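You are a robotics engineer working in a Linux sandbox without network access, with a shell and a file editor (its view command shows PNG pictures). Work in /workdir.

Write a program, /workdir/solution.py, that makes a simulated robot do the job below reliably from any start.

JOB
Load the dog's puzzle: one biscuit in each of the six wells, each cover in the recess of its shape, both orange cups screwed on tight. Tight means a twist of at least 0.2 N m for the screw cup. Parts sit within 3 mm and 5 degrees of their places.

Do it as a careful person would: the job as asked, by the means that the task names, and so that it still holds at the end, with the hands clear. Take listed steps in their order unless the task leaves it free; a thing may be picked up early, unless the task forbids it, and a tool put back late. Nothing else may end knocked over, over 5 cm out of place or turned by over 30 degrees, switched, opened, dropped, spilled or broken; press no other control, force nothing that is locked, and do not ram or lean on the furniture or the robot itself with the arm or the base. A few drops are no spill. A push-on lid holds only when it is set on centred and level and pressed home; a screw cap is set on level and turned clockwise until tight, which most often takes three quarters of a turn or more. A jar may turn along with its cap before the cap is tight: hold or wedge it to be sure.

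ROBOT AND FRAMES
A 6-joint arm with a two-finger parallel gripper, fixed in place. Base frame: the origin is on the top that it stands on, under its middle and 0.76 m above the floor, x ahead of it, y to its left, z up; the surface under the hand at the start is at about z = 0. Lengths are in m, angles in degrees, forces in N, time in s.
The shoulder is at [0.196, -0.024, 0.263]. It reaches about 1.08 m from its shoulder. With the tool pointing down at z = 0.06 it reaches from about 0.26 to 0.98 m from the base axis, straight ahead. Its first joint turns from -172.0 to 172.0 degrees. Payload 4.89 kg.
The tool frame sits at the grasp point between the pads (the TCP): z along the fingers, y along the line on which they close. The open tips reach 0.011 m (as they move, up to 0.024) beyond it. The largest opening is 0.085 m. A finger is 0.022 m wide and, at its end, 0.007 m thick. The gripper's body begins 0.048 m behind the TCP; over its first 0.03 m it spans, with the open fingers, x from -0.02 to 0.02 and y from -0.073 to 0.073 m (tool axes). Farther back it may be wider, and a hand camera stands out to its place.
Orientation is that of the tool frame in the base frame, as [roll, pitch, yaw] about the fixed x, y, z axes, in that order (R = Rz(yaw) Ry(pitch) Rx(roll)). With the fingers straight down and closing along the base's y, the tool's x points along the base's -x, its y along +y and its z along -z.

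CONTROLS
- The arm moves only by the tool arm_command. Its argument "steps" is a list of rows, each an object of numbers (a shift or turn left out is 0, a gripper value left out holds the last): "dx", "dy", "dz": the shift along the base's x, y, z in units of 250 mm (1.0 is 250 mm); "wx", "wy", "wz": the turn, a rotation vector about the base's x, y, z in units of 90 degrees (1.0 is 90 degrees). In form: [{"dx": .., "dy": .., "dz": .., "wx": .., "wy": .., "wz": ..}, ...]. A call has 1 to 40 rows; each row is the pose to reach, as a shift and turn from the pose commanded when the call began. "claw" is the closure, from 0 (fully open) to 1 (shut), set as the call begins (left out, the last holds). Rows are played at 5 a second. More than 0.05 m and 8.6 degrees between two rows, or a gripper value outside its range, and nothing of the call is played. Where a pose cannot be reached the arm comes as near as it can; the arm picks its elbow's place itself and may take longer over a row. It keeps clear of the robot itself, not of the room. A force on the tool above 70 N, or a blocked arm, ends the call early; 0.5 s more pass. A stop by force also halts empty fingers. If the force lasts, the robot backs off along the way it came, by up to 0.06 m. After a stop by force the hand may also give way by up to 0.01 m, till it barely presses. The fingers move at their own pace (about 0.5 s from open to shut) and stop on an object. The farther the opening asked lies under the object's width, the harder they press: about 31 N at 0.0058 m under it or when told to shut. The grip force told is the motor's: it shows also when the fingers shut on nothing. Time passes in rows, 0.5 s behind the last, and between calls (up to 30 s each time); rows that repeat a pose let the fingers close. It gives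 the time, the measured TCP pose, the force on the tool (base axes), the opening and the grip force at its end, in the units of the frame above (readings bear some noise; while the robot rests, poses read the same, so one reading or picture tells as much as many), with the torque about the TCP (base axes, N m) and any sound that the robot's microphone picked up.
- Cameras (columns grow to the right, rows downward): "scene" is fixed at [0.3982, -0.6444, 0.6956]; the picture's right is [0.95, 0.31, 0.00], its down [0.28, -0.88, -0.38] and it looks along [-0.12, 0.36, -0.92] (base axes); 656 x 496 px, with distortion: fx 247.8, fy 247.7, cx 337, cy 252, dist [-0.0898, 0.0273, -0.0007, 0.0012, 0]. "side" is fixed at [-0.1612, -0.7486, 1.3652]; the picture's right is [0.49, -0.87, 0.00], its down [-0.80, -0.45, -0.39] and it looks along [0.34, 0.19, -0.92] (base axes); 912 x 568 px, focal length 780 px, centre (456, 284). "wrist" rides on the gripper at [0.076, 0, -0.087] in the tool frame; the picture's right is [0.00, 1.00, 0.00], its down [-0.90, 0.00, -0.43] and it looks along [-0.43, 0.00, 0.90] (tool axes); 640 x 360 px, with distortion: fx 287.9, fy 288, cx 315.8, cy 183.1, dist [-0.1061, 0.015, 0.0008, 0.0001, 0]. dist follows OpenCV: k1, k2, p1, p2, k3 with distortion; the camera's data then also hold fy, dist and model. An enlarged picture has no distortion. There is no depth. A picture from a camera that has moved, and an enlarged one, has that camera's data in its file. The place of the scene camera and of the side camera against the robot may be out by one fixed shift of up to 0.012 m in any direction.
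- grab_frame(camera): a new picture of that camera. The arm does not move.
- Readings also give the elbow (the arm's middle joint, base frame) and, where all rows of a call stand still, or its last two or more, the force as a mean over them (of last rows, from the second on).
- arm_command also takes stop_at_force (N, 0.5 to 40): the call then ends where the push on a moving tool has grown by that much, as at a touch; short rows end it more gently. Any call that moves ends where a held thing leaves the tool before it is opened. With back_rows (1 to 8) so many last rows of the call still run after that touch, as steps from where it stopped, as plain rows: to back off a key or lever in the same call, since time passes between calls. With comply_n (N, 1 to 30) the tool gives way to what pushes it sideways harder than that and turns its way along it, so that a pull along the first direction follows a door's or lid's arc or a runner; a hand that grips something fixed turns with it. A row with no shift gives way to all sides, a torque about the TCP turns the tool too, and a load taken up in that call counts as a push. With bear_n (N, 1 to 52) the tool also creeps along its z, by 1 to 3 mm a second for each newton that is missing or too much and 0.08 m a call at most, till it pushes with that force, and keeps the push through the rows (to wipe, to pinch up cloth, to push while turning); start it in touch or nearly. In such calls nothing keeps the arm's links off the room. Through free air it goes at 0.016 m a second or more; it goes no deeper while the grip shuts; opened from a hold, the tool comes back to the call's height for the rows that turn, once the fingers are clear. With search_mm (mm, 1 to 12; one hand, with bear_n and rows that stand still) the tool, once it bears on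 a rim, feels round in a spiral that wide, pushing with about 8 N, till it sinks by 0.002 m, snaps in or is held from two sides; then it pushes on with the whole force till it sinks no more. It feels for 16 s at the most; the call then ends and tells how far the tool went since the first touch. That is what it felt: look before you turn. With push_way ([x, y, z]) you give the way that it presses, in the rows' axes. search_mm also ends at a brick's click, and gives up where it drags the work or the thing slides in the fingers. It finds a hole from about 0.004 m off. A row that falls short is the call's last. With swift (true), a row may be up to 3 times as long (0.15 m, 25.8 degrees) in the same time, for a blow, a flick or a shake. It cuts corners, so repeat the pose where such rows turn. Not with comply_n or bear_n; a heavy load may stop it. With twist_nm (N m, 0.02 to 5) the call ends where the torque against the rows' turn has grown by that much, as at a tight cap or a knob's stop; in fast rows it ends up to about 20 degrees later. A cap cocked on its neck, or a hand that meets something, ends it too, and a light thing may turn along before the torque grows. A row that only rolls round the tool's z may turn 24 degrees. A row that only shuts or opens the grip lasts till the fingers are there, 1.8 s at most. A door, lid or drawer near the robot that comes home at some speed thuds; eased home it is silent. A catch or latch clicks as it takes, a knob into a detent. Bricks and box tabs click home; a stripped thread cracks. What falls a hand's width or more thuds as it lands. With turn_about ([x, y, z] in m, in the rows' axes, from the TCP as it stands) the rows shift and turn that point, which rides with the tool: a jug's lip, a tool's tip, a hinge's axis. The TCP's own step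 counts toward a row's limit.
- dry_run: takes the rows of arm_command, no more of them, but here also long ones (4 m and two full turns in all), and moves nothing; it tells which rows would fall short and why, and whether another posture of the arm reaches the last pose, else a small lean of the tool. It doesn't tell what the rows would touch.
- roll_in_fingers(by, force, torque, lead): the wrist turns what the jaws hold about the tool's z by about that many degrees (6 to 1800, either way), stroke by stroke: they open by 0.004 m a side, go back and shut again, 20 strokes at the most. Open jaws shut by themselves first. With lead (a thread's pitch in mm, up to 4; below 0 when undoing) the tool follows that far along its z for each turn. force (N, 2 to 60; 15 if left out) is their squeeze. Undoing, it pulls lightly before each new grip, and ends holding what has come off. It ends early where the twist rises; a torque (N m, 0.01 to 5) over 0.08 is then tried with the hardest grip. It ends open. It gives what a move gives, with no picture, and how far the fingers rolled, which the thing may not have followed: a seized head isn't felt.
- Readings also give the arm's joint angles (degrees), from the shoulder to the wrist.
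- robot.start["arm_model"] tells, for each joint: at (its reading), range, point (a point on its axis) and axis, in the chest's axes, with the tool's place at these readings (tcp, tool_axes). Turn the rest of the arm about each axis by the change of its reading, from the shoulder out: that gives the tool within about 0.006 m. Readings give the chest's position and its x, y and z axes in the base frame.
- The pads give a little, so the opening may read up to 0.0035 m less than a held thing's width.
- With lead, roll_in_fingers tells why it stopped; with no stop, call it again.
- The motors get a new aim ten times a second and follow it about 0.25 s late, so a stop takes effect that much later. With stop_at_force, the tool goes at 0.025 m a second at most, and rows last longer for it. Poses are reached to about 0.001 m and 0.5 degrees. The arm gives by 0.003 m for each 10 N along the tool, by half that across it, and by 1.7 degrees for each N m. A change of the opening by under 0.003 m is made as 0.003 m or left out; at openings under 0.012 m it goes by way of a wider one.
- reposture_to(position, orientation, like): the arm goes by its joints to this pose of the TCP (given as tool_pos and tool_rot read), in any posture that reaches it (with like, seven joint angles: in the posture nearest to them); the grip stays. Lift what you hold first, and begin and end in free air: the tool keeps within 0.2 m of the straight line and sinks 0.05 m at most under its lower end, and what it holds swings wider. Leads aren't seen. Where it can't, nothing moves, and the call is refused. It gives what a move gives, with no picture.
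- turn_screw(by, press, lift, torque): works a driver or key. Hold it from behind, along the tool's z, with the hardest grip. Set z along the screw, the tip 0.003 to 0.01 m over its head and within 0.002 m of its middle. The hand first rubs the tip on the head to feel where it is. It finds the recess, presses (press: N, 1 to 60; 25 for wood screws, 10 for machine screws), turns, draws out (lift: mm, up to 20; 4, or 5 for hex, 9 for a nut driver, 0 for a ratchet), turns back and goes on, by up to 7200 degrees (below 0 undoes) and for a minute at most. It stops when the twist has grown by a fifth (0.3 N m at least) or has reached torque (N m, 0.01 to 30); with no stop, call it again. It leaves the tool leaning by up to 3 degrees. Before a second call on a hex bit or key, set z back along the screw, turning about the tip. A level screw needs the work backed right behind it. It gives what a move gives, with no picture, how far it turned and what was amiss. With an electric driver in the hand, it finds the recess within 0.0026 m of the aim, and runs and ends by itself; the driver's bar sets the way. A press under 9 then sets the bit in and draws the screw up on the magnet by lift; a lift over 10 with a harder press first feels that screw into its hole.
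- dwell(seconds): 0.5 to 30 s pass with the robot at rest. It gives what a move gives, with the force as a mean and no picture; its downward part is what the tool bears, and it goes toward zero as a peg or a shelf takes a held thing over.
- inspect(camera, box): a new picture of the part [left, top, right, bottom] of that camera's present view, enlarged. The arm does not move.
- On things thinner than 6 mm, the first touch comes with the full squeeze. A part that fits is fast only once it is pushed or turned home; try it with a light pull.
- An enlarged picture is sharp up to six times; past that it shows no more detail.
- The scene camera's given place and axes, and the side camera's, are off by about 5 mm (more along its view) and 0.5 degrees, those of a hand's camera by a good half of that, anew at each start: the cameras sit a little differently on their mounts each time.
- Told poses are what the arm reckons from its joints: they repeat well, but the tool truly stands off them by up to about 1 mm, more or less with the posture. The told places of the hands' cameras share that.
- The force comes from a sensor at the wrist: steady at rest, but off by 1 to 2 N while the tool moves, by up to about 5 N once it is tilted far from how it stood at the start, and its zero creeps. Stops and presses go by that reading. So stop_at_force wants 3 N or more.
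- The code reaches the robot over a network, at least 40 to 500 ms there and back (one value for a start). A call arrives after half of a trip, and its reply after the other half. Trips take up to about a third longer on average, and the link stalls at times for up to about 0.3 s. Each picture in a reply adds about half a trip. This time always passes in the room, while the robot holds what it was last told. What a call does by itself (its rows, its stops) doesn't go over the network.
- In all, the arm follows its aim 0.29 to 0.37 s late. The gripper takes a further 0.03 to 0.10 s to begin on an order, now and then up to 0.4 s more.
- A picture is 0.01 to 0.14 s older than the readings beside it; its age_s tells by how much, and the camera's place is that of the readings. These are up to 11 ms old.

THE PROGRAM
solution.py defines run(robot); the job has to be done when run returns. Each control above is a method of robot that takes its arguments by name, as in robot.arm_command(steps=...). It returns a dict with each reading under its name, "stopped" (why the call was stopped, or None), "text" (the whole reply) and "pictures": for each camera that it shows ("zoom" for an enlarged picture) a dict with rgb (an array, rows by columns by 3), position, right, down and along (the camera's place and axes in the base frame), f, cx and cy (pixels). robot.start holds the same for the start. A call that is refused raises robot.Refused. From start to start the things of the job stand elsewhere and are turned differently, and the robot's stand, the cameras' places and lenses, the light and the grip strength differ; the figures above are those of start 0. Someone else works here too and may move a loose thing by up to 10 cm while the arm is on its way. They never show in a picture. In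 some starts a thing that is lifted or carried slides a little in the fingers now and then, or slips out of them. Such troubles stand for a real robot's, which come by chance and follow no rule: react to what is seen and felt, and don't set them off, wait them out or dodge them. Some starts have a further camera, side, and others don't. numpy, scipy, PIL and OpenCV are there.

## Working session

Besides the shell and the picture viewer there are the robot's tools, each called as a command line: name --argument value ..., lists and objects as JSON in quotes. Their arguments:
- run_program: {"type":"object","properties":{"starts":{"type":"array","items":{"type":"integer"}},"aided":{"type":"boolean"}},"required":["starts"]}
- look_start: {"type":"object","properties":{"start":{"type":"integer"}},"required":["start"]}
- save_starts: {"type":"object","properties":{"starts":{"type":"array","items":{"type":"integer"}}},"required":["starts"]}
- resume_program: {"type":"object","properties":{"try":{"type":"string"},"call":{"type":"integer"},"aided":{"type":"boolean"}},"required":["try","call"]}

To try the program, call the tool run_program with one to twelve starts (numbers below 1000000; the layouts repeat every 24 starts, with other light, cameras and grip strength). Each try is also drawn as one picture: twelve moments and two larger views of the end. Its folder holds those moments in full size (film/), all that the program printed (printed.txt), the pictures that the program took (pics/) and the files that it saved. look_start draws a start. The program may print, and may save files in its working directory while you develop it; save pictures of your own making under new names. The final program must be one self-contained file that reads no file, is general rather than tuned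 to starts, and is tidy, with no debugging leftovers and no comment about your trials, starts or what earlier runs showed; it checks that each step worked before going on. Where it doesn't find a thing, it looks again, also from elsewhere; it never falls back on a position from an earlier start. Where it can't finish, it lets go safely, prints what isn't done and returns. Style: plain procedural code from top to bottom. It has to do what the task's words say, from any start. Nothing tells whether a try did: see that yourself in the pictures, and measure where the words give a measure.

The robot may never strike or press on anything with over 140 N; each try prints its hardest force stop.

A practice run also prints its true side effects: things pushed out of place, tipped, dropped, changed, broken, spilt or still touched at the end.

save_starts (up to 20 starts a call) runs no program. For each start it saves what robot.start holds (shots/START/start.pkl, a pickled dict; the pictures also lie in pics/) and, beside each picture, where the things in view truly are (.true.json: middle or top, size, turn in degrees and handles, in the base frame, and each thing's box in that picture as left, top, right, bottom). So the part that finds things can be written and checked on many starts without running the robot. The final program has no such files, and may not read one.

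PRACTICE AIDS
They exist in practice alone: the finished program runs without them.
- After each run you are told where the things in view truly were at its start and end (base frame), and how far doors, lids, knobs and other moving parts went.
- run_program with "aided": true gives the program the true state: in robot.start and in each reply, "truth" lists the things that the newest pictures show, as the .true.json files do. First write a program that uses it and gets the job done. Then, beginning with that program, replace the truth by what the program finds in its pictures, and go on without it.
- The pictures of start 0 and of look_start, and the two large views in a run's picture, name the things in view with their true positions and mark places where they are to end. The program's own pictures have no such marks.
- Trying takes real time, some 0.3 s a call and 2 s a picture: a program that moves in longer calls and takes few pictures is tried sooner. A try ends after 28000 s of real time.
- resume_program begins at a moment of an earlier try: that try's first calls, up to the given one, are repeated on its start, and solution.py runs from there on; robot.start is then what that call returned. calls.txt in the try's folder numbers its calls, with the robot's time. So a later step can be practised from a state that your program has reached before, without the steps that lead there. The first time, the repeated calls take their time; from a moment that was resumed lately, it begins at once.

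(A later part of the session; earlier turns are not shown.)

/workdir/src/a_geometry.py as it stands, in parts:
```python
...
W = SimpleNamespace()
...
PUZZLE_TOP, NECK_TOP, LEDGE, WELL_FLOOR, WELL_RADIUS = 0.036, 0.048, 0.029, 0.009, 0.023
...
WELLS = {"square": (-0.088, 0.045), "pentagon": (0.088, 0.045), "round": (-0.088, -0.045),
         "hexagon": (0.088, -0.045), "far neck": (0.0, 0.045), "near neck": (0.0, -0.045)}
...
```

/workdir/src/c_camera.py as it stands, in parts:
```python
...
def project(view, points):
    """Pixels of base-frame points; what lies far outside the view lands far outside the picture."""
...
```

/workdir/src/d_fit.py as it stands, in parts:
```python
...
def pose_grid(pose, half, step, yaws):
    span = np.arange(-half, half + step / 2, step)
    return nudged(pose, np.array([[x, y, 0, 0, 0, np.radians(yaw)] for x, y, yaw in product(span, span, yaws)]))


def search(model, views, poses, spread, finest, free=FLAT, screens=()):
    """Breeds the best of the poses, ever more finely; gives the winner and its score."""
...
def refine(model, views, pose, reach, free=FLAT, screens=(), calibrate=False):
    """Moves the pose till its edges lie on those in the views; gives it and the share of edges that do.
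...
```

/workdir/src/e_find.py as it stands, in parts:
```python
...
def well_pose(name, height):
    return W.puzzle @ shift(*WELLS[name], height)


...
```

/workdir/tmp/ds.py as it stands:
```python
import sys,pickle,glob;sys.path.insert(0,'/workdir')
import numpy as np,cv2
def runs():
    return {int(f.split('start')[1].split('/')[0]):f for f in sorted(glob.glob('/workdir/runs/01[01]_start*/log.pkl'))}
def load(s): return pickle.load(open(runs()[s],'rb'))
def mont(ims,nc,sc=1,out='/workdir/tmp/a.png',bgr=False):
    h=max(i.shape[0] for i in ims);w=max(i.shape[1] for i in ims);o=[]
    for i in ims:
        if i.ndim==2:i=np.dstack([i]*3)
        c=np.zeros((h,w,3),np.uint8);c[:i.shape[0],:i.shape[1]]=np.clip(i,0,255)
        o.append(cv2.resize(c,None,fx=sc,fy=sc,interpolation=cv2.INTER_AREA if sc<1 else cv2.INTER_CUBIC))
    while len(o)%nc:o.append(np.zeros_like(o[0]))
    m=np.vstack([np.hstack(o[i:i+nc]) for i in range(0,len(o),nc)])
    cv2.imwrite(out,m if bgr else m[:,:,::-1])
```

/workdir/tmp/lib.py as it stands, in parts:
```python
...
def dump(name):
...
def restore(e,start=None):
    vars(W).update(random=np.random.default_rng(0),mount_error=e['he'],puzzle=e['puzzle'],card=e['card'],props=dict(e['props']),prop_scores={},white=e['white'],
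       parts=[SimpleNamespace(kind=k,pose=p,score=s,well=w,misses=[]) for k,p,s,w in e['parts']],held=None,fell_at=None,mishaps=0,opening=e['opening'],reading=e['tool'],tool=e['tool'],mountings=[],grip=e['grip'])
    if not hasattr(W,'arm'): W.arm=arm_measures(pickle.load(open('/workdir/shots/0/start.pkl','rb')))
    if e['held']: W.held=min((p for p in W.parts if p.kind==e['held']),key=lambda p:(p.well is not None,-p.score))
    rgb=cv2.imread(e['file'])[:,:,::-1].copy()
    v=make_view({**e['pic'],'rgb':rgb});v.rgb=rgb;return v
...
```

View /workdir/runs/014_start51/film.png

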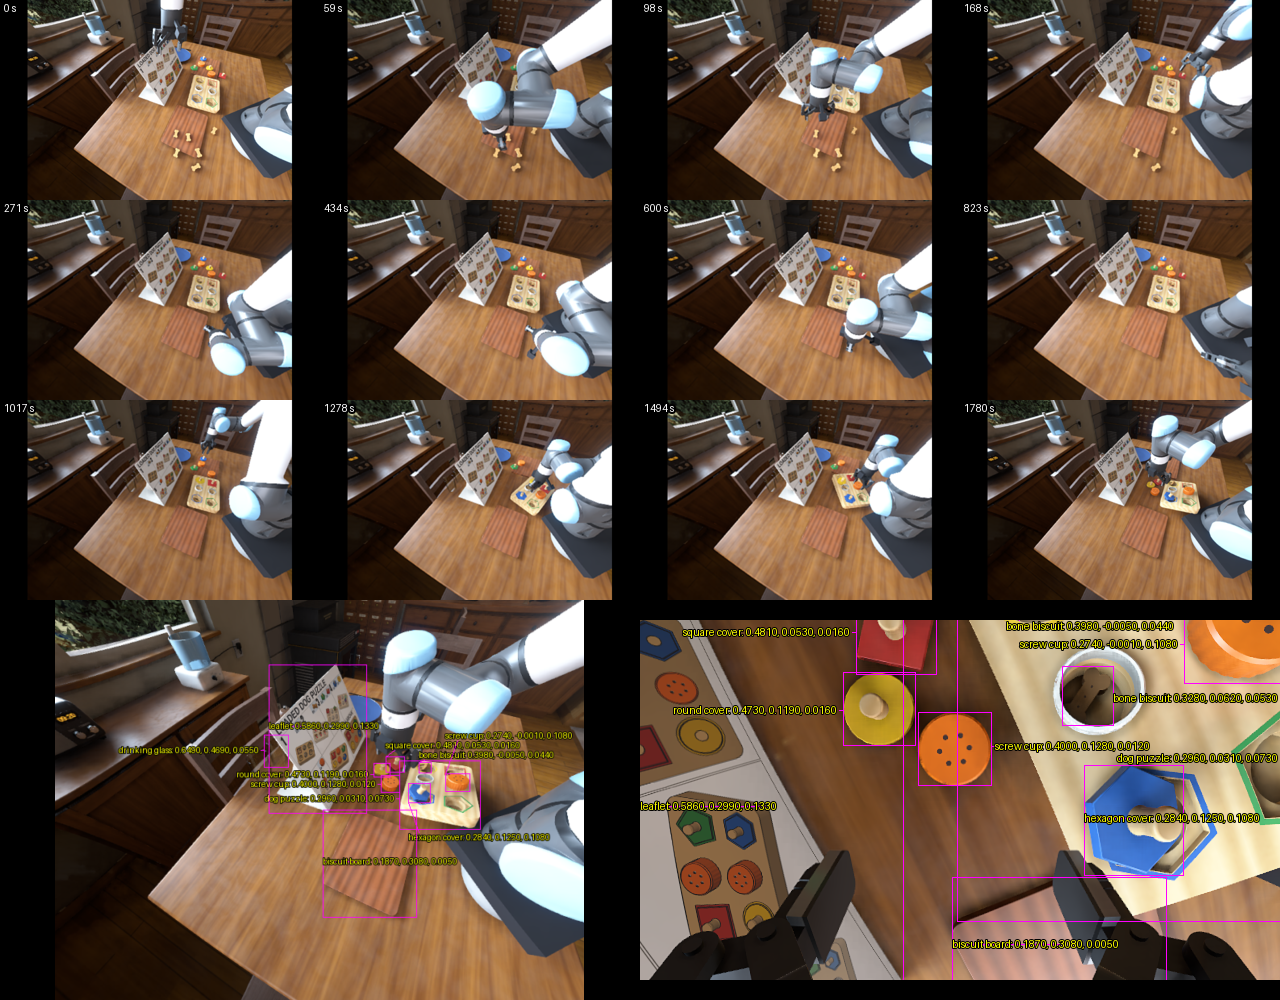

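```bash
cd /workdir/runs/014_start51; sed -n '858,935p' log.txt | cut -c1-420; echo; sed -n '120,150p;230,256p' log.txt | cut -c1-220
```

```text
    refine cup (<0.2 0.0 26.6 y119.9 t1.3>,0.76)
   check_grip grip <-0.1 0.6 26.3 y120.4 t0.0> 0.058 TRUE screw cup d[ 0.2 -1.7 -0.3] tilt 0 yaw -39.0 est <340.8 40.7 67.8 y51.2 t0.0>
    refine puzzle (<368.9 75.2 -0.3 y141.6 t0.0>,0.8421)
    refine puzzle (<368.8 75.1 -0.1 y141.6 t0.0>,0.8421)
   -> line_up <340.7 39.2 66.2 y171.9 t0.0>
  feel_to True goal <340.7 39.2 66.2 y171.9 t0.0> at <340.1 38.3 67.1 y172.1 t0.2> F [-8.4, 0.8, 20.5]
  set_opening 0.0760 -> 0.0759 0.0N
  feel_to False goal <340.8 39.8 64.3 y171.6 t0.0> at <341.5 39.8 66.2 y171.6 t0.3> F [-0.2, 0.5, 0.5]
  !! #630 roll_in_fingers tool_pos: [0.3242, 0.0476, 0.0575] moment: [-0.08, 0.01, -0.04] opening: 0.058 grasp_force: 36.4 fingers rolled: 306.0 strokes: 9 stopped: the arm has no room for the strokes
  [1152s #630] twist_tight
   set_opening 0.0000 -> 0.058 35.1N
   bear [0.3242, 0.0471, 0.0564] 64.6 [-0.07, 0.34, 0.03] None stopped in row 2: the force on the tool passed its limit at 70 N (the readings are from after the stop); the commanded pose is now the measured one
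   bear [0.324, 0.0469, 0.0565] 63.2 [0.11, 0.66, 0.0] None stopped in row 3: the force on the tool passed its limit at 70 N (the readings are from after the stop); the commanded pose is now the measured one
   bear [0.3231, 0.0469, 0.0571] 63.2 [-0.2, 0.36, -0.07] None stopped in row 1: the force on the tool passed its limit at 70 N (the readings are from after the stop); the commanded pose is now the measured one
   bear [0.3234, 0.0465, 0.0569] 61.3 [-0.32, 0.29, -0.07] [-8.73, 0.5, 11.03] stopped in row 3: the force on the tool passed its limit at 70 N (the readings are from after the stop); the commanded pose is now the measured one
   bear [0.3251, 0.0454, 0.0572] 59.3 [0.12, 0.04, 0.05] None stopped in row 3: the force on the tool passed its limit at 70 N (the readings are from after the stop); the commanded pose is now the measured one
   bear [0.328, 0.0438, 0.0571] 59.2 [0.08, 0.32, -0.06] None stopped in row 1: the force on the tool passed its limit at 70 N (the readings are from after the stop); the commanded pose is now the measured one
   bear [0.3264, 0.0443, 0.0575] 59.1 [0.05, 0.97, 0.08] None stopped in row 1: the force on the tool passed its limit at 70 N (the readings are from after the stop); the commanded pose is now the measured one
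   bear [0.3255, 0.0452, 0.0556] 59.1 [-0.4, -0.23, 0.09] None stopped in row 1: the arm was blocked (hand on something outside); the commanded pose is now the measured one
   bear [0.3255, 0.0445, 0.057] 59.1 [-0.17, 0.36, 0.0] None stopped in row 1: the arm was blocked (hand on something outside); the commanded pose is now the measured one
   bear [0.3265, 0.0444, 0.0568] 59.2 [-0.1, 0.49, -0.03] None stopped in row 1: the force on the tool passed its limit at 70 N (the readings are from after the stop); the commanded pose is now the measured one
   bear [0.325, 0.0447, 0.0561] 59.2 [-0.76, -0.96, 0.22] None stopped in row 1: the force on the tool passed its limit at 70 N (the readings are from after the stop); the commanded pose is now the measured one
   bear [0.3256, 0.0443, 0.0573] 59.4 [-0.19, 0.3, -0.12] None stopped in row 1: the force on the tool passed its limit at 70 N (the readings are from after the stop); the commanded pose is now the measured one
   bear [0.3254, 0.044, 0.0571] 59.2 [-0.37, 0.35, -0.06] None stopped in row 1: the force on the tool passed its limit at 70 N (the readings are from after the stop); the commanded pose is now the measured one
   bear [0.3238, 0.0444, 0.0577] 59.3 [0.48, 1.02, -0.12] None stopped in row 1: the force on the tool passed its limit at 70 N (the readings are from after the stop); the commanded pose is now the measured one
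   bear [0.3259, 0.0434, 0.0556] 59.5 [0.05, -0.76, -0.16] None stopped in row 1: the force on the tool passed its limit at 70 N (the readings are from after the stop); the commanded pose is now the measured one
   bear [0.3241, 0.0438, 0.0562] 59.3 [1.25, -0.51, -0.72] None stopped in row 1: the force on the tool passed its limit at 70 N (the readings are from after the stop); the commanded pose is now the measured one
   bear [0.3228, 0.0439, 0.0575] 59.2 [-0.28, 0.26, -0.04] None stopped in row 1: the force on the tool passed its limit at 70 N (the readings are from after the stop); the commanded pose is now the measured one
   bear [0.3234, 0.0431, 0.057] 59.1 [-0.33, -0.01, -0.02] None stopped in row 2: the force on the tool passed its limit at 70 N (the readings are from after the stop); the commanded pose is now the measured one
   bear [0.3237, 0.0431, 0.0565] 58.5 [0.21, 0.06, 0.25] None stopped in row 2: the arm was blocked (hand on something outside); the commanded pose is now the measured one
   bear [0.3236, 0.0426, 0.0566] 57.7 [-0.2, -0.38, 0.0] [-3.97, 0.58, 6.85] stopped in row 3: the force on the tool passed its limit at 70 N (the readings are from after the stop); the commanded pose is now the measured one
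   bear [0.323, 0.0423, 0.058] 57.4 [-0.54, 0.04, -0.03] None stopped in row 1: the force on the tool passed its limit at 70 N (the readings are from after the stop); the commanded pose is now the measured one
   bear [0.3236, 0.0414, 0.0569] 57.3 [-0.14, 0.56, -0.04] None stopped in row 2: the force on the tool passed its limit at 70 N (the readings are from after the stop); the commanded pose is now the measured one
   bear [0.3229, 0.0419, 0.0562] 57.9 [0.24, -0.35, -0.24] None stopped in row 1: the force on the tool passed its limit at 70 N (the readings are from after the stop); the commanded pose is now the measured one
   bear [0.323, 0.041, 0.0564] 56.7 [0.86, -0.35, -0.43] [-17.31, 1.65, 3.77] stopped in row 3: the force on the tool passed its limit at 70 N (the readings are from after the stop); the commanded pose is now the measured one
   bear [0.3237, 0.0404, 0.056] 56.4 [0.81, -0.29, -0.28] None stopped in row 1: the force on the tool passed its limit at 70 N (the readings are from after the stop); the commanded pose is now the measured one
   bear [0.3253, 0.0393, 0.0577] 55.8 [0.11, -0.09, 0.06] None stopped in row 2: the force on the tool passed its limit at 70 N (the readings are from after the stop); the commanded pose is now the measured one
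    !! #658 arm_command tool_pos: [0.3239, 0.0402, 0.0547] mean force: [-18.0, -0.46, 41.8] moment: [-0.08, -0.06, 0.02] opening: 0.0667 grasp_force: 0.0 stops so far: 27, the hardest at 70 N stopped in row 1: the force on the tool passed its limit at 70 N (the readings are from after the stop); the commanded pose is now the measured one
   set_opening 0.0760 -> 0.0667 0.0N
   -> twist_tight False
  feel_to True goal <340.8 39.8 59.9 y51.6 t0.0> at <340.8 38.9 76.0 y51.5 t0.1> F [-0.5, 0.5, 1.5]
  !! #663 roll_in_fingers tool_pos: [0.3431, 0.0396, 0.0845] moment: [-0.09, -0.02, 0.0] opening: 0.0373 grasp_force: 0.0 stops so far: 28, the hardest at 70 N stopped: the force on the tool passed its limit at 70 N (the readings are from after the stop); the commanded pose is now the measured one fingers rolled: 0.0 strokes: 0
  [1186s #663] twist_tight
   set_opening 0.0000 -> 0.0 29.9N
   bear [0.3436, 0.0398, 0.086] 51.1 [-0.12, 0.12, 0.0] [-1.88, 1.18, 8.59] stopped in row 3: the force on the tool passed its limit at 70 N (the readings are from after the stop); the commanded pose is now the measured one
   bear [0.3443, 0.0392, 0.0857] 49.5 [0.02, 0.1, -0.01] [-2.1, 1.69, 13.97] stopped in row 3: the force on the tool passed its limit at 70 N (the readings are from after the stop); the commanded pose is now the measured one
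   bear [0.3451, 0.0392, 0.0851] 47.5 [-0.12, 0.49, -0.17] [-2.06, 1.57, 12.61] stopped in row 3: the force on the tool passed its limit at 70 N (the readings are from after the stop); the commanded pose is now the measured one
   bear [0.3456, 0.0391, 0.0857] 45.8 [-0.04, -0.02, 0.01] [-2.44, 1.31, 12.05] stopped in row 3: the force on the tool passed its limit at 70 N (the readings are from after the stop); the commanded pose is now the measured one
   bear [0.346, 0.0391, 0.0857] 43.7 [0.03, 0.02, 0.0] [-2.63, 1.4, 14.79] stopped in row 3: the force on the tool passed its limit at 70 N (the readings are from after the stop); the commanded pose is now the measured one
   bear [0.3465, 0.0389, 0.0856] 41.8 [0.05, 0.18, -0.01] [-2.28, 1.33, 12.14] stopped in row 3: the force on the tool passed its limit at 70 N (the readings are from after the stop); the commanded pose is now the measured one
   bear [0.3475, 0.0388, 0.0853] 40.1 [-0.03, 0.03, 0.01] [-1.59, 1.71, 12.65] stopped in row 3: the force on the tool passed its limit at 70 N (the readings are from after the stop); the commanded pose is now the measured one
   bear [0.3482, 0.0385, 0.0854] 38.4 [-0.06, 0.0, 0.01] [-1.56, 1.21, 11.92] stopped in row 3: the force on the tool passed its limit at 70 N (the readings are from after the stop); the commanded pose is now the measured one
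   bear [0.3484, 0.0381, 0.0852] 36.5 [-0.08, 0.09, 0.03] [-2.07, 0.36, 12.85] 
   bear [0.3485, 0.0381, 0.0852] 34.5 [-0.18, 0.02, 0.09] [-1.04, -2.29, 12.28] 
   bear [0.3488, 0.0379, 0.0852] 32.6 [-0.22, 0.02, 0.1] [-0.64, -1.98, 12.77] 
   bear [0.3489, 0.0378, 0.0853] 30.6 [-0.22, 0.0, 0.07] [-0.72, -2.85, 11.63] 
   bear [0.349, 0.0379, 0.0852] 28.6 [-0.13, 0.01, 0.07] [-0.7, -3.01, 11.54] 
   bear [0.3491, 0.0377, 0.0853] 26.5 [-0.13, 0.03, 0.08] [-0.71, -3.24, 11.76] 
   bear [0.3493, 0.0376, 0.0853] 24.6 [-0.22, 0.04, 0.08] [-0.92, -2.89, 12.82] 
   bear [0.3493, 0.0376, 0.0854] 22.5 [-0.17, -0.06, 0.08] [1.13, -3.67, 10.85] 
   bear [0.3494, 0.0377, 0.0854] 20.6 [-0.22, -0.04, 0.09] [1.84, -3.51, 10.79] 
   bear [0.3494, 0.0376, 0.0854] 18.5 [-0.22, -0.01, 0.08] [2.2, -3.1, 10.96] 
   bear [0.3496, 0.0375, 0.0854] 16.5 [-0.25, -0.01, 0.12] [1.73, -3.9, 12.59] 
   bear [0.3496, 0.0378, 0.0854] 14.6 [-0.22, -0.08, 0.08] [1.65, -3.5, 11.06] 
   bear [0.3497, 0.0376, 0.0854] 12.6 [-0.25, -0.05, 0.08] [2.42, -2.57, 10.45] 
   bear [0.3497, 0.0376, 0.0854] 10.7 [-0.2, 0.01, 0.12] [1.49, -3.86, 12.73] 
   bear [0.3498, 0.0375, 0.0854] 8.5 [-0.16, -0.07, 0.07] [2.12, -2.55, 10.73] 
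   bear [0.3499, 0.0374, 0.0853] 6.6 [-0.26, -0.04, 0.1] [1.55, -4.1, 12.56] 
   bear [0.3499, 0.0376, 0.0853] 4.5 [-0.17, -0.04, 0.08] [1.8, -3.57, 10.59] 
   bear [0.35, 0.0376, 0.0853] 2.5 [-0.16, 0.01, 0.1] [1.67, -3.73, 11.49] 
   set_opening 0.0760 -> 0.0764 0.0N
   -> twist_tight False
  feel_to False goal <340.8 39.8 59.9 y6.6 t0.0> at <340.8 39.8 59.9 y6.6 t0.0> F [-0.1, 0.7, -0.2]
  !! #696 roll_in_fingers tool_pos: [0.3401, 0.04, 0.0619] mean force: [-1.56, 0.1, 0.03] moment: [-0.03, -0.06, 0.01] opening: 0.0 grasp_force: 30.5 stops so far: 36, the hardest at 70 N fingers rolled: 0.0 strokes: 0 stopped: the grip shut on nothing
  [1276s #696] twist_tight
   set_opening 0.0000 -> 0.0 30.4N
   bear [0.34, 0.0403, 0.0599] -176.2 [-0.12, -0.15, 0.0] [-2.72, 0.72, 6.19] stopped in row 3: the force on the tool passed its limit at 70 N (the readings are from after the stop); the commanded pose is now the measured one
   bear [0.3401, 0.0403, 0.0599] -177.5 [-0.01, -0.12, 0.01] [-7.4, 2.41, 25.14] stopped in row 3: the force on the tool passed its limit at 70 N (the readings are from after the stop); the commanded pose is now the measured one

    refine biscuit (<52.1 312.1 10.0 y173.9 t0.0>,0.9032)
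   measure_part True
   approach (waist,<52.1 312.1 36.4 y173.9 t0.0>) [66.   0.3  0.   0.   0.  72.1]
   feel_to False goal <52.1 312.1 36.4 y173.9 t0.0> at <52.1 312.1 36.4 y173.9 t0.0> F [0.1, -0.1, 0.2]
   set_opening 0.0130 -> 0.0179 22.1N
  [145s #95] line_up fn
    refine biscuit (<-1.3 -0.3 26.4 y0.1 t0.0>,0.7586)
    refine biscuit (<-8.1 0.0 33.9 y0.9 t6.2>,0.7778)
    refine biscuit (<-9.3 0.0 35.2 y1.0 t7.3>,0.7778)
    refine biscuit (<-9.4 0.0 35.3 y1.1 t7.3>,0.7778)
    refine biscuit (<-8.7 0.0 34.5 y0.9 t6.7>,0.7778)
   check_grip grip <-1.3 -0.3 26.4 y0.1 t0.0> 0.0179 TRUE bone biscuit d[ 0.3 -0.9  0.1] tilt 2 yaw -99.0 est <339.7 37.9 67.9 y81.6 t0.4>
    refine puzzle (<369.1 74.8 0.3 y141.3 t0.0>,0.8992)
    refine puzzle (<369.1 74.7 0.0 y141.3 t0.0>,0.8992)
   -> line_up <341.5 40.8 67.9 y81.3 t0.0>
  feel_to False goal <341.5 40.8 67.9 y81.3 t0.0> at <341.5 40.8 67.9 y81.3 t0.6> F [-0.2, -0.2, 0.3]
  set_opening 0.0239 -> 0.0237 0.1N
   look_at True [-39.8   0.2   0.1  11.2  10.   41.2]
    refine puzzle (<369.9 74.6 0.0 y141.3 t0.0>,0.871)
    refine puzzle (<369.7 74.6 0.4 y141.3 t0.0>,0.871)
   search biscuit (v107) (<341.4 41.2 9.4 y160.6 t0.0>,0.1172)
   refine biscuit (<341.4 41.3 9.4 y161.1 t0.0>,0.3382)
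  holds_biscuit far neck False
  FAILED load_biscuit the biscuit does not lie in its well
 [162s #108] load_biscuit far neck
   look_at True [-39.7   0.2   0.1  11.2  10.   41.3]
    refine puzzle (<369.7 74.6 0.4 y141.3 t0.0>,0.871)
    refine puzzle (<369.7 74.6 0.4 y141.3 t0.0>,0.871)
   search biscuit (v112) (<341.3 41.1 9.4 y161.2 t0.0>,0.1249)
   refine biscuit (<341.4 41.4 9.4 y161.0 t0.0>,0.3676)
  holds_biscuit far neck False
 [247s #169] load_biscuit pentagon
   look_at True [  1.2   0.3   0.1  13.9  -5.8 -22.1]
    refine puzzle (<369.0 74.8 -0.0 y141.4 t0.0>,0.8481)
    refine puzzle (<369.0 74.8 -0.3 y141.4 t0.0>,0.8481)
   search biscuit (v173) (<270.2 97.9 8.7 y139.7 t0.0>,0.05272)
   refine biscuit (<269.9 97.7 8.7 y138.5 t0.0>,0.1176)
  holds_biscuit pentagon False
  [252s #173] take biscuit
   [252s #173] survey [116.9 169.2   0. ] 0.2
    look_at True [ 44.1   0.2   0.1  13.4  -6.8 -26.5]
    note_parts bis(117,169 0.75) hex(726,-156 0.80) rou(585,-128 0.78) cup(511,-88 0.77) squ(477,-183 0.76) pen(630,0 0.76) cup(653,-87 0.73)
    -> survey True
    search biscuit (v177) (<117.7 168.5 -1.1 y123.5 t3.1>,0.7281)
    refine biscuit (<117.2 169.0 0.8 y123.2 t1.0>,0.8235)
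    refine biscuit (<117.2 168.8 0.0 y123.2 t0.0>,0.8235)
   measure_part True
   approach (waist,<112.5 176.0 27.7 y-56.8 t40.0>) [ 70.3   0.2   0.   26.9 -30.8 -45.3]
    search biscuit (v177,v180) (<116.8 168.4 -1.3 y123.2 t3.0>,0.6915)
    refine biscuit (<116.9 168.7 -0.0 y123.1 t1.0>,0.9032)
    refine biscuit (<117.0 168.8 0.0 y123.1 t0.0>,0.9032)
   measure_part True
   approach (waist,<112.4 176.0 27.7 y-56.9 t40.0>) [ 70.3   0.2   0.   26.9 -30.8 -45.3]
   feel_to False goal <112.4 176.0 27.7 y-56.9 t40.0> at <112.4 176.0 27.7 y-56.9 t40.0> F [-1.0, 0.8, -0.9]
   set_opening 0.0130 -> 0.0129 0.7N
   set_opening 0.0320 -> 0.032 0.1N
   FAILED take the fingers missed the biscuit
 [274s #187] load_biscuit pentagon
```

```bash
cd /workdir/runs/014_start49; grep -n -A45 'screw_cup far' log.txt | tail -32 | cut -c1-330;  grep -h -E 'roll_in|sits_home|twist_tight|search_mm|sank' ../014_start{48,49,50}/log.txt | cut -c1-330; grep -h -B1 'sits_home' ../014_start*/log.txt | grep feel_to | cut -c1-150
```

```text
466-   measure_part True
467-   approach (cup,<730.2 -449.6 36.3 y-133.1 t0.0>) [-43.4   0.8   0.   -0.    0.  -90.3]
468-   feel_to False goal <730.2 -449.6 36.3 y-133.1 t0.0> at <730.2 -449.6 36.3 y-133.1 t0.0> F [0.3, 0.5, 0.2]
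469-   set_opening 0.0530 -> 0.0589 19.1N
470-  [582s #345] line_up fn
471-    refine cup (<0.5 -0.4 26.3 y120.1 t0.0>,0.7647)
472-    refine cup (<-0.3 -0.0 27.1 y120.2 t0.7>,0.7647)
473-    refine cup (<-0.3 -0.0 27.1 y120.0 t0.6>,0.7647)
474-    refine cup (<-0.3 -0.0 27.1 y120.1 t0.6>,0.7647)
475-    refine cup (<-0.3 -0.0 27.1 y119.9 t0.6>,0.7647)
476-   check_grip grip <0.5 -0.4 26.3 y120.1 t0.0> 0.0589 TRUE screw cup d[ 2.2 -0.1 -0.5] tilt 1 yaw 121.0 est <510.8 -321.8 68.0 y90.3 t0.4>
477-    refine puzzle (<511.4 -366.9 0.6 y0.5 t0.0>,0.8442)
478-    refine puzzle (<511.5 -366.9 -0.3 y0.4 t0.0>,0.8481)
479-   -> line_up <511.4 -321.3 66.0 y-149.5 t0.0>
480-  feel_to True goal <511.4 -321.3 66.0 y-149.5 t0.0> at <512.7 -321.4 69.3 y-149.6 t0.4> F [-1.3, 0.2, -2.2]
481-  set_opening 0.0760 -> 0.0764 0.0N
482-  feel_to False goal <511.2 -321.9 66.5 y-149.6 t0.0> at <511.2 -321.9 66.5 y-149.6 t0.0> F [-0.2, 0.4, -0.3]
483-  !! #357 roll_in_fingers tool_pos: [0.5122, -0.3204, 0.0628] mean force: [0.13, 0.27, -0.36] moment: [-0.04, -0.01, -0.01] opening: 0.0729 grasp_force: 0.0 fingers rolled: 507.0 strokes: 5 stopped: the twist at the wrist rose to the torque asked for
484-  [641s #357] twist_tight
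485-   set_opening 0.0000 -> 0.0581 32.5N
486-   bear [0.5122, -0.3204, 0.0632] 107.5 [0.04, 0.01, -0.01] [-2.64, 3.0, 11.76] 
487-   bear [0.5122, -0.3204, 0.0632] 106.2 [0.04, 0.05, 0.19] [-2.94, 3.13, 12.81] 
488-   bear [0.5122, -0.3204, 0.0632] 104.0 [0.02, -0.01, 0.21] [-2.74, 2.76, 11.25] 
489-   bear [0.5122, -0.3204, 0.0631] 102.3 [0.02, 0.05, 0.24] [-2.45, 2.57, 11.26] 
490-   bear [0.5122, -0.3204, 0.0631] 100.2 [0.02, -0.01, 0.26] [-2.6, 2.52, 11.4] 
491-   bear [0.5122, -0.3205, 0.0631] 98.2 [-0.01, 0.04, 0.3] [-2.75, 2.78, 11.3] 
492-   bear [0.5122, -0.3205, 0.0631] 96.2 [-0.03, 0.03, 0.32] [-2.65, 2.83, 11.58] 
493-   set_opening 0.0760 -> 0.0757 0.1N
494-   -> twist_tight True
495-   refine puzzle (<511.2 -365.5 -0.3 y0.4 t0.0>,0.7931)
496-   refine puzzle (<511.2 -365.5 -0.2 y0.4 t0.0>,0.7931)
497-   feel_to True goal <510.8 -320.5 78.6 y90.4 t0.0> at <511.4 -319.9 82.6 y90.3 t0.3> F [0.0, 0.3, 0.6]
  sits_home square True
  sits_home pentagon True
  sits_home hexagon True
  !! #477 roll_in_fingers tool_pos: [0.3738, -0.5048, 0.0606] mean force: [0.31, 0.1, 0.38] moment: [-0.07, 0.04, 0.01] opening: 0.0727 grasp_force: 0.2 fingers rolled: 514.0 strokes: 5 stopped: the twist at the wrist rose to the torque asked for
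  [755s #477] twist_tight
   -> twist_tight True
  sits_home far neck True
  !! #518 roll_in_fingers tool_pos: [0.2851, -0.5111, 0.0631] mean force: [0.17, -0.24, -0.29] moment: [0.04, -0.02, 0.02] opening: 0.0724 grasp_force: 0.1 fingers rolled: 492.0 strokes: 6 stopped: the twist at the wrist rose to the torque asked for
  [864s #518] twist_tight
   -> twist_tight True
  sits_home near neck True
  !! #254 arm_command tool_pos: [0.4275, -0.3191, 0.0679] mean force: [-3.46, 0.66, 6.78] moment: [0.08, -0.37, 0.12] opening: 0.0175 grasp_force: 19.4 the tool went since the first touch: [-0.0022, -0.0004, -0.0075] stopped in row 3: it sank and bears again, or is held from two sides; the commanded pose is now the measured one
  sits_home square True
  !! #279 arm_command tool_pos: [0.6004, -0.322, 0.0667] mean force: [-1.53, 1.75, 4.9] moment: [-0.04, -0.07, -0.01] opening: 0.0172 grasp_force: 19.0 the tool went since the first touch: [0.0002, 0.0, -0.0057] stopped in row 3: it sank and bears again, or is held from two sides; the commanded pose is now the measured one
  sits_home pentagon True
  sits_home round True
  sits_home hexagon True
  !! #357 roll_in_fingers tool_pos: [0.5122, -0.3204, 0.0628] mean force: [0.13, 0.27, -0.36] moment: [-0.04, -0.01, -0.01] opening: 0.0729 grasp_force: 0.0 fingers rolled: 507.0 strokes: 5 stopped: the twist at the wrist rose to the torque asked for
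  [641s #357] twist_tight
   -> twist_tight True
  sits_home far neck True
  !! #396 roll_in_fingers tool_pos: [0.5118, -0.4099, 0.0619] mean force: [0.47, 0.26, -0.15] moment: [-0.03, 0.06, 0.0] opening: 0.0729 grasp_force: 0.0 fingers rolled: 506.0 strokes: 5 stopped: the twist at the wrist rose to the torque asked for
  [750s #396] twist_tight
   -> twist_tight True
  sits_home near neck True
  sits_home square True
  sits_home pentagon True
  sits_home hexagon True
  !! #562 roll_in_fingers tool_pos: [0.5795, -0.3949, 0.0608] mean force: [-0.85, -1.52, -1.26] moment: [0.23, -0.16, -0.01] opening: 0.0728 grasp_force: 0.0 fingers rolled: 497.0 strokes: 5 stopped: the twist at the wrist rose to the torque asked for
  [1099s #562] twist_tight
   -> twist_tight True
  sits_home far neck True
  !! #608 roll_in_fingers tool_pos: [0.579, -0.3036, 0.0624] mean force: [-1.5, -0.62, -1.32] moment: [0.1, -0.22, 0.03] opening: 0.0721 grasp_force: 0.1 fingers rolled: 507.0 strokes: 9 stopped: the twist at the wrist rose to the torque asked for
  [1241s #608] twist_tight
   -> twist_tight True
  sits_home near neck True
   feel_to True goal <367.4 -416.4 79.4 y-115.1 t0.0> at <366.7 -416.0 84.0 y-114.9 t0.1> F [0.0, -0.1, 0.6]
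   feel_to True goal <381.7 -591.8 78.9 y-175.2 t0.0> at <381.1 -592.3 84.0 y-175.1 t0.1> F [-0.1, -0.6, 0.9]
   feel_to True goal <292.1 -598.9 79.1 y-160.1 t0.0> at <291.8 -598.7 84.0 y-160.0 t0.2> F [0.4, 0.2, 1.2]
   feel_to True goal <374.9 -504.1 78.8 y80.0 t0.0> at <374.4 -505.2 83.4 y79.8 t0.0> F [0.2, 0.4, 0.3]
   feel_to True goal <286.2 -510.1 78.5 y109.6 t0.0> at <285.8 -511.1 83.6 y109.4 t0.4> F [1.2, -0.1, 1.4]
   feel_to True goal <424.0 -322.5 78.3 y-149.7 t0.0> at <424.4 -323.1 83.5 y-149.5 t0.3> F [-0.5, 0.5, 0.7]
   feel_to True goal <599.6 -321.0 78.6 y-149.9 t0.0> at <599.3 -320.7 83.1 y-149.8 t0.1> F [-0.4, 0.4, 0.7]
   feel_to True goal <424.2 -412.7 79.6 y-149.8 t0.0> at <424.0 -413.1 83.3 y-150.0 t0.1> F [-0.1, 0.3, 0.9]
   feel_to True goal <600.2 -410.9 79.8 y-59.6 t0.0> at <600.3 -411.1 83.1 y-59.8 t0.2> F [-0.1, 0.4, 0.7]
   feel_to True goal <510.8 -320.5 78.6 y90.4 t0.0> at <511.4 -319.9 82.6 y90.3 t0.3> F [0.0, 0.3, 0.6]
   feel_to True goal <510.9 -409.7 78.7 y105.1 t0.0> at <511.5 -409.9 82.6 y105.1 t0.4> F [0.3, 0.1, 0.7]
   feel_to True goal <667.8 -395.5 79.0 y-165.1 t0.0> at <667.8 -395.5 83.7 y-165.2 t0.2> F [-1.1, -1.5, -0.2]
   feel_to True goal <491.6 -396.0 78.7 y-149.8 t0.0> at <491.1 -395.9 83.9 y-149.8 t0.2> F [-1.1, -1.7, -0.5]
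   feel_to True goal <491.5 -305.8 79.3 y-120.0 t0.0> at <491.7 -306.4 83.8 y-120.2 t0.1> F [-0.9, -1.3, 0.5]
   feel_to True goal <579.5 -395.8 78.4 y104.8 t0.0> at <579.4 -395.1 83.2 y104.7 t0.2> F [-0.7, -1.0, -0.3]
   feel_to True goal <578.4 -304.4 78.2 y150.2 t0.0> at <578.7 -303.4 83.3 y150.1 t0.2> F [-0.9, -1.7, 0.0]
   feel_to True goal <409.9 -15.1 79.1 y156.3 t0.0> at <410.1 -14.9 83.6 y156.2 t0.1> F [0.1, 0.3, 1.0]
   feel_to True goal <465.6 54.9 79.1 y-173.7 t0.0> at <465.7 54.8 83.5 y-173.7 t0.0> F [0.3, 0.4, 1.1]
   feel_to True goal <328.0 164.8 78.9 y171.6 t0.0> at <328.0 164.6 83.7 y171.6 t0.3> F [-0.1, 0.3, 0.6]
```

```bash
cd /workdir/runs; grep -n -B32 'does not lie' 014_start48/log.txt | cut -c1-200 | tail -22; echo; grep -n -B62 'could not be lined' 014_start48/log.txt | cut -c1-170 | grep -v 'refine hexagon'; echo; grep -n -B56 'could not be lined' 014_start51/log.txt | cut -c1-170| grep -v 'refine biscuit'; grep -n -B12 -m1 'no clear way' 014_start48/log.txt | cut -c1-200;  grep -n -B12 -m1 'fingers missed' 014_start50/log.txt | cut -c1-200
```

```text
205-   approach (waist,<286.2 -238.2 36.4 y-106.2 t0.0>) [ -70.6    0.3    0.     0.     0.  -144.4]
206-   feel_to False goal <286.2 -238.2 36.4 y-106.2 t0.0> at <286.2 -238.2 36.4 y-106.2 t0.0> F [0.8, 1.1, 0.6]
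207-   set_opening 0.0130 -> 0.0187 14.9N
208-  [230s #148] line_up fn
209-    refine biscuit (<-0.5 0.6 26.4 y179.5 t0.0>,0.7544)
210-    refine biscuit (<-5.9 -0.0 32.6 y178.3 t4.0>,0.7222)
211-    refine biscuit (<-6.9 -0.0 33.7 y178.7 t5.3>,0.7037)
212-    refine biscuit (<-6.7 -0.0 33.5 y178.7 t5.1>,0.7091)
213-    refine biscuit (<-5.8 -0.0 32.5 y178.8 t4.5>,0.7273)
214-   check_grip grip <-0.5 0.6 26.4 y179.5 t0.0> 0.0187 TRUE bone biscuit d[-0.9 -1.1  0.4] tilt 1 yaw 65.0 est <284.9 -510.9 67.6 y65.3 t0.0>
215-    refine puzzle (<329.8 -507.3 -0.2 y-85.3 t0.0>,0.8537)
216-    refine puzzle (<329.8 -507.3 -0.2 y-85.3 t0.0>,0.8537)
217-   -> line_up <285.3 -511.7 67.7 y-115.3 t0.0>
218-  feel_to False goal <285.3 -511.7 67.7 y-115.3 t0.0> at <285.3 -511.7 67.7 y-115.3 t0.3> F [0.7, 0.4, 0.3]
219-  set_opening 0.0247 -> 0.0248 0.1N
220-   look_at True [-68.4   0.6   0.1  -0.6 -15.  -92.2]
221-    refine puzzle (<330.0 -507.6 -0.2 y-85.2 t0.0>,0.8824)
222-    refine puzzle (<330.0 -507.6 -0.4 y-85.2 t0.0>,0.8824)
223-   search biscuit (v160) (<285.8 -509.0 8.6 y-16.1 t0.0>,0.1315)
224-   refine biscuit (<285.7 -509.0 8.6 y-15.6 t0.0>,0.4265)
225-  holds_biscuit near neck False
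226:  FAILED load_biscuit the biscuit does not lie in its well

622-    [590s #394] find_puzzle_again
623-     look_at True [-64.1   0.6   0.3  -0.5 -15.  -92.1]
624-     search puzzle sketch (v397) (<328.7 -506.9 0.0 y96.3 t0.0>,0.5903)
625-     search puzzle (v397) (<328.5 -508.6 0.0 y95.7 t0.0>,0.1733)
626-     search puzzle (v397) (<329.8 -508.4 0.0 y-85.3 t0.0>,0.8156)
627-     refine puzzle (<329.5 -508.2 0.0 y-85.2 t0.0>,0.9006)
633-   check_grip grip <-7.8 0.5 38.9 y-179.8 t18.0> 0.0173 TRUE hexagon cover d[-2.1 -0.6  0.4] tilt 0 yaw -145.0 est <292.1 -599.4 68.1 y34.7 t0.0>
634-    refine puzzle (<329.5 -507.6 0.0 y-85.2 t0.0>,0.5714)
635-    refine puzzle (<329.5 -507.6 -0.3 y-85.1 t0.0>,0.5556)
636-    [598s #401] find_puzzle_again
637-     look_at True [-64.1   0.6   0.3  -0.5 -15.  -92.1]
638-     search puzzle sketch (v404) (<329.4 -507.8 0.0 y95.4 t0.0>,0.5929)
639-     search puzzle (v404) (<330.4 -508.8 0.0 y92.9 t0.0>,0.177)
640-     search puzzle (v404) (<330.3 -508.4 0.0 y-85.3 t0.0>,0.8145)
641-     refine puzzle (<329.6 -508.3 0.0 y-85.2 t0.0>,0.9006)
647-   check_grip grip <-7.9 0.7 38.9 y-179.8 t18.0> 0.0173 TRUE hexagon cover d[-1.6 -1.1  0.5] tilt 1 yaw -146.0 est <292.6 -600.0 68.0 y34.4 t0.7>
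648-    refine puzzle (<329.3 -507.5 0.0 y-85.2 t0.0>,0.6)
649-    refine puzzle (<329.3 -507.5 -0.2 y-85.1 t0.0>,0.6)
650-    [606s #408] find_puzzle_again
651-     look_at True [-64.1   0.6   0.3  -0.5 -15.  -92.1]
652-     search puzzle sketch (v411) (<328.5 -507.0 0.0 y96.1 t0.0>,0.595)
653-     search puzzle (v411) (<329.9 -508.8 0.0 y93.3 t0.0>,0.1792)
654-     search puzzle (v411) (<330.0 -508.5 0.0 y-85.2 t0.0>,0.8168)
655-     refine puzzle (<329.7 -508.3 0.0 y-85.2 t0.0>,0.9006)
661-   check_grip grip <-8.3 0.4 38.9 y-172.4 t18.0> 0.0173 TRUE hexagon cover d[-1.4 -0.8  0.1] tilt 1 yaw -152.0 est <292.8 -599.7 68.4 y27.8 t2.3>
662-    refine puzzle (<329.3 -507.5 0.0 y-85.1 t0.0>,0.5862)
663-    refine puzzle (<329.2 -507.5 -0.3 y-85.1 t0.0>,0.5862)
664-    [614s #415] find_puzzle_again
665-     look_at True [-64.1   0.6   0.3  -0.5 -15.  -92.1]
666-     search puzzle sketch (v418) (<329.1 -507.2 0.0 y95.9 t0.0>,0.594)
667-     search puzzle (v418) (<329.6 -508.7 0.0 y93.4 t0.0>,0.172)
668-     search puzzle (v418) (<329.8 -508.6 0.0 y-85.5 t0.0>,0.8181)
669-     refine puzzle (<329.7 -508.3 0.0 y-85.2 t0.0>,0.9006)
675-   check_grip grip <-8.2 0.2 38.9 y-171.9 t18.0> 0.0173 TRUE hexagon cover d[-1.1 -0.7  0.4] tilt 2 yaw -145.0 est <292.2 -600.4 68.1 y34.1 t0.2>
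676-    refine puzzle (<329.1 -507.4 0.0 y-85.1 t0.0>,0.5385)
677-    refine puzzle (<329.1 -507.4 -0.4 y-85.1 t0.0>,0.5385)
678-    [622s #422] find_puzzle_again
679-     look_at True [-64.1   0.6   0.3  -0.5 -15.  -92.1]
680-     search puzzle sketch (v425) (<328.8 -507.7 0.0 y95.9 t0.0>,0.5863)
681-     search puzzle (v425) (<330.2 -508.4 0.0 y92.8 t0.0>,0.1776)
682-     search puzzle (v425) (<330.1 -508.1 0.0 y-85.3 t0.0>,0.8204)
683-     refine puzzle (<329.7 -508.0 0.0 y-85.3 t0.0>,0.9006)
684:   FAILED line_up the hexagon could not be lined up with its place

528-    look_at True [ 65.1   0.3   0.1  13.9  -5.8 -22.2]
529-    note_parts bis(69,233 0.74) hex(726,-156 0.80) rou(585,-128 0.78) cup(511,-88 0.77) squ(477,-183 0.76) pen(630,0 0.76) cup(653,-87 0.73)
530-    -> survey True
531-    search biscuit (v373) (<68.7 233.5 -1.0 y133.4 t9.3>,0.7413)
534-   measure_part True
535-   approach (ends,<70.4 234.0 26.8 y-136.6 t16.0>) [50.2  0.2  0.  15.9  1.9  6.5]
536-    search biscuit (v373,v376) (<67.4 231.5 0.9 y133.2 t3.8>,0.6871)
539-   measure_part True
540-   approach (ends,<70.4 234.2 26.8 y-136.6 t16.0>) [50.2  0.2  0.  15.9  1.9  6.5]
541-   feel_to False goal <70.4 234.2 26.8 y-136.6 t16.0> at <70.4 234.2 26.8 y-136.6 t16.0> F [-0.7, 1.2, -0.3]
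542-   set_opening 0.0340 -> 0.0375 17.2N
543-  [582s #381] line_up fn
549-   check_grip grip <-3.6 0.5 26.6 y89.7 t16.0> 0.0375 TRUE bone biscuit d[-0.4 -0.8  0.4] tilt 0 yaw -99.0 est <334.4 102.8 67.6 y81.6 t0.6>
550-    refine puzzle (<369.4 74.9 -0.3 y141.4 t0.0>,0.8462)
551-    refine puzzle (<369.4 74.9 -0.3 y141.4 t0.0>,0.8462)
557-   check_grip grip <-3.6 0.6 26.6 y89.9 t16.0> 0.0375 TRUE bone biscuit d[-0.4 -1.4 -0.3] tilt 0 yaw -99.0 est <335.4 102.4 68.3 y81.4 t0.1>
558-    refine puzzle (<369.3 74.8 -0.3 y141.4 t0.0>,0.8519)
559-    refine puzzle (<369.3 74.8 -0.2 y141.4 t0.0>,0.8519)
565-   check_grip grip <-3.6 0.6 26.6 y89.9 t16.0> 0.0375 TRUE bone biscuit d[-0.4 -1.  -0.3] tilt 0 yaw -99.0 est <334.4 103.0 68.3 y81.4 t0.1>
566-    refine puzzle (<369.4 74.9 -0.2 y141.4 t0.0>,0.8462)
567-    refine puzzle (<369.4 74.9 -0.2 y141.4 t0.0>,0.8462)
573-   check_grip grip <-3.6 0.6 26.6 y89.8 t16.0> 0.0375 TRUE bone biscuit d[-0.1 -1.6  0. ] tilt 1 yaw -99.0 est <335.0 101.7 68.0 y81.5 t0.9>
574-    refine puzzle (<369.3 74.7 -0.2 y141.4 t0.0>,0.85)
575-    refine puzzle (<369.3 74.8 -0.3 y141.4 t0.0>,0.85)
581-   check_grip grip <-3.6 0.6 26.6 y89.9 t16.0> 0.0375 TRUE bone biscuit d[-0.3 -1.8 -0.1] tilt 0 yaw -99.0 est <335.3 102.7 67.1 y80.9 t0.5>
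582-    refine puzzle (<369.2 74.9 -0.3 y141.4 t0.0>,0.8519)
583-    refine puzzle (<369.2 74.9 -0.3 y141.4 t0.0>,0.8519)
584:   FAILED line_up the biscuit could not be lined up with its place
310-    refine puzzle (<330.6 -507.8 -0.2 y-85.2 t0.0>,0.8763)
311-   search biscuit (v222) (<275.2 -419.9 8.8 y24.8 t0.0>,0.04662)
312-   refine biscuit (<275.0 -420.4 8.8 y27.3 t0.0>,0.2353)
313-  holds_biscuit round False
314-  [332s #222] take biscuit
315-   [332s #222] survey [233.3 -87.2   1.6] 0.2
316-    look_at True [-52.6   0.2   0.1  13.6  -6.5 -25.1]
317-    note_parts bis(234,-88 0.61) cup(404,-824 0.82) cup(209,-767 0.82) hex(404,-924 0.80) rou(321,-799 0.79) squ(300,-925 0.74) pen(325,-716 0.61)
318-    -> survey True
319-    search biscuit (v226) (<234.3 -88.9 4.5 y87.8 t37.4>,0.6624)
320-    refine biscuit (<234.2 -88.9 6.3 y88.1 t36.8>,0.8235)
321-   measure_part True
322:    FAILED approach there is no clear way to take the biscuit
184-    refine biscuit (<1049.4 -242.7 0.5 y156.8 t1.7>,0.8235)
185-    refine biscuit (<1049.6 -242.5 0.0 y156.9 t0.0>,0.8235)
186-   measure_part True
187-   approach (waist,<1043.1 -239.7 28.5 y156.9 t32.0>) [-21.1   1.    0.  -32.   -1.1   1.8]
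188-    search biscuit (v136,v139) (<1050.1 -241.7 -0.5 y157.0 t5.0>,0.4239)
189-    refine biscuit (<1049.5 -242.8 0.0 y156.8 t1.8>,0.7177)
190-    refine biscuit (<1049.6 -242.5 0.0 y156.7 t0.0>,0.8065)
191-   measure_part True
192-   approach (waist,<1043.1 -239.7 28.5 y156.7 t32.0>) [-21.    1.    0.  -32.   -1.2   1.9]
193-   feel_to False goal <1043.1 -239.7 28.5 y156.7 t32.0> at <1043.1 -239.7 28.5 y156.7 t32.0> F [-2.5, -0.1, -0.1]
194-   set_opening 0.0130 -> 0.0128 0.5N
195-   set_opening 0.0320 -> 0.032 0.1N
196:   FAILED take the fingers missed the biscuit
```

```bash
cd /workdir/tmp; cat > t7.py <<'E'
from lib import *
ims=[]
for r in ('014_start48','014_start49','014_start50','014_start51'):
  D=dump(r)
  for e in D:
    if 'holds_biscuit' in e['stack'] and 'zoom' in e['file']:
        v=restore(e)
        well=min(WELLS,key=lambda w:np.linalg.norm(project(v,well_pose(w,WELL_FLOOR)[:3,3])-v.size/2))
        floor=well_pose(well,WELL_FLOOR)
        pose, score = search("biscuit", [v], pose_grid(floor, 0.004, 0.001, range(0, 180, 4)), 0.0012, 0.0005)
        sh=refine("biscuit", [v], pose, 0.001)[1]
        key=(r,well,sh>0.55,score>0.1)
        if key in globals().setdefault('seen',set()):continue
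        seen.add(key)
        c=project(v,floor[:3,3]).astype(int);im=v.rgb[:,max(0,c[0]-180):max(0,c[0]-180)+360].copy()
        cv2.putText(im,f"{r[-2:]} {e['n']} {score:.2f} {sh:.2f}",(5,30),0,0.9,(255,255,255),2)
        ims.append(im)
mont(ims,8,0.55)
print(vars(W.arm))
E
python t7.py
```

```text
{'axis': array([ 0.06, -0.  ,  0.26]), 'shoulder_side': np.float64(0.13797454000000003), 'wrist_side': np.float64(0.13399694999999998), 'tool': np.float64(0.24201161999999998), 'upper': np.float64(0.4250085341928675), 'fore': np.float64(0.3920086449385332), 'wrist': np.float64(0.10004957249467934)}
```

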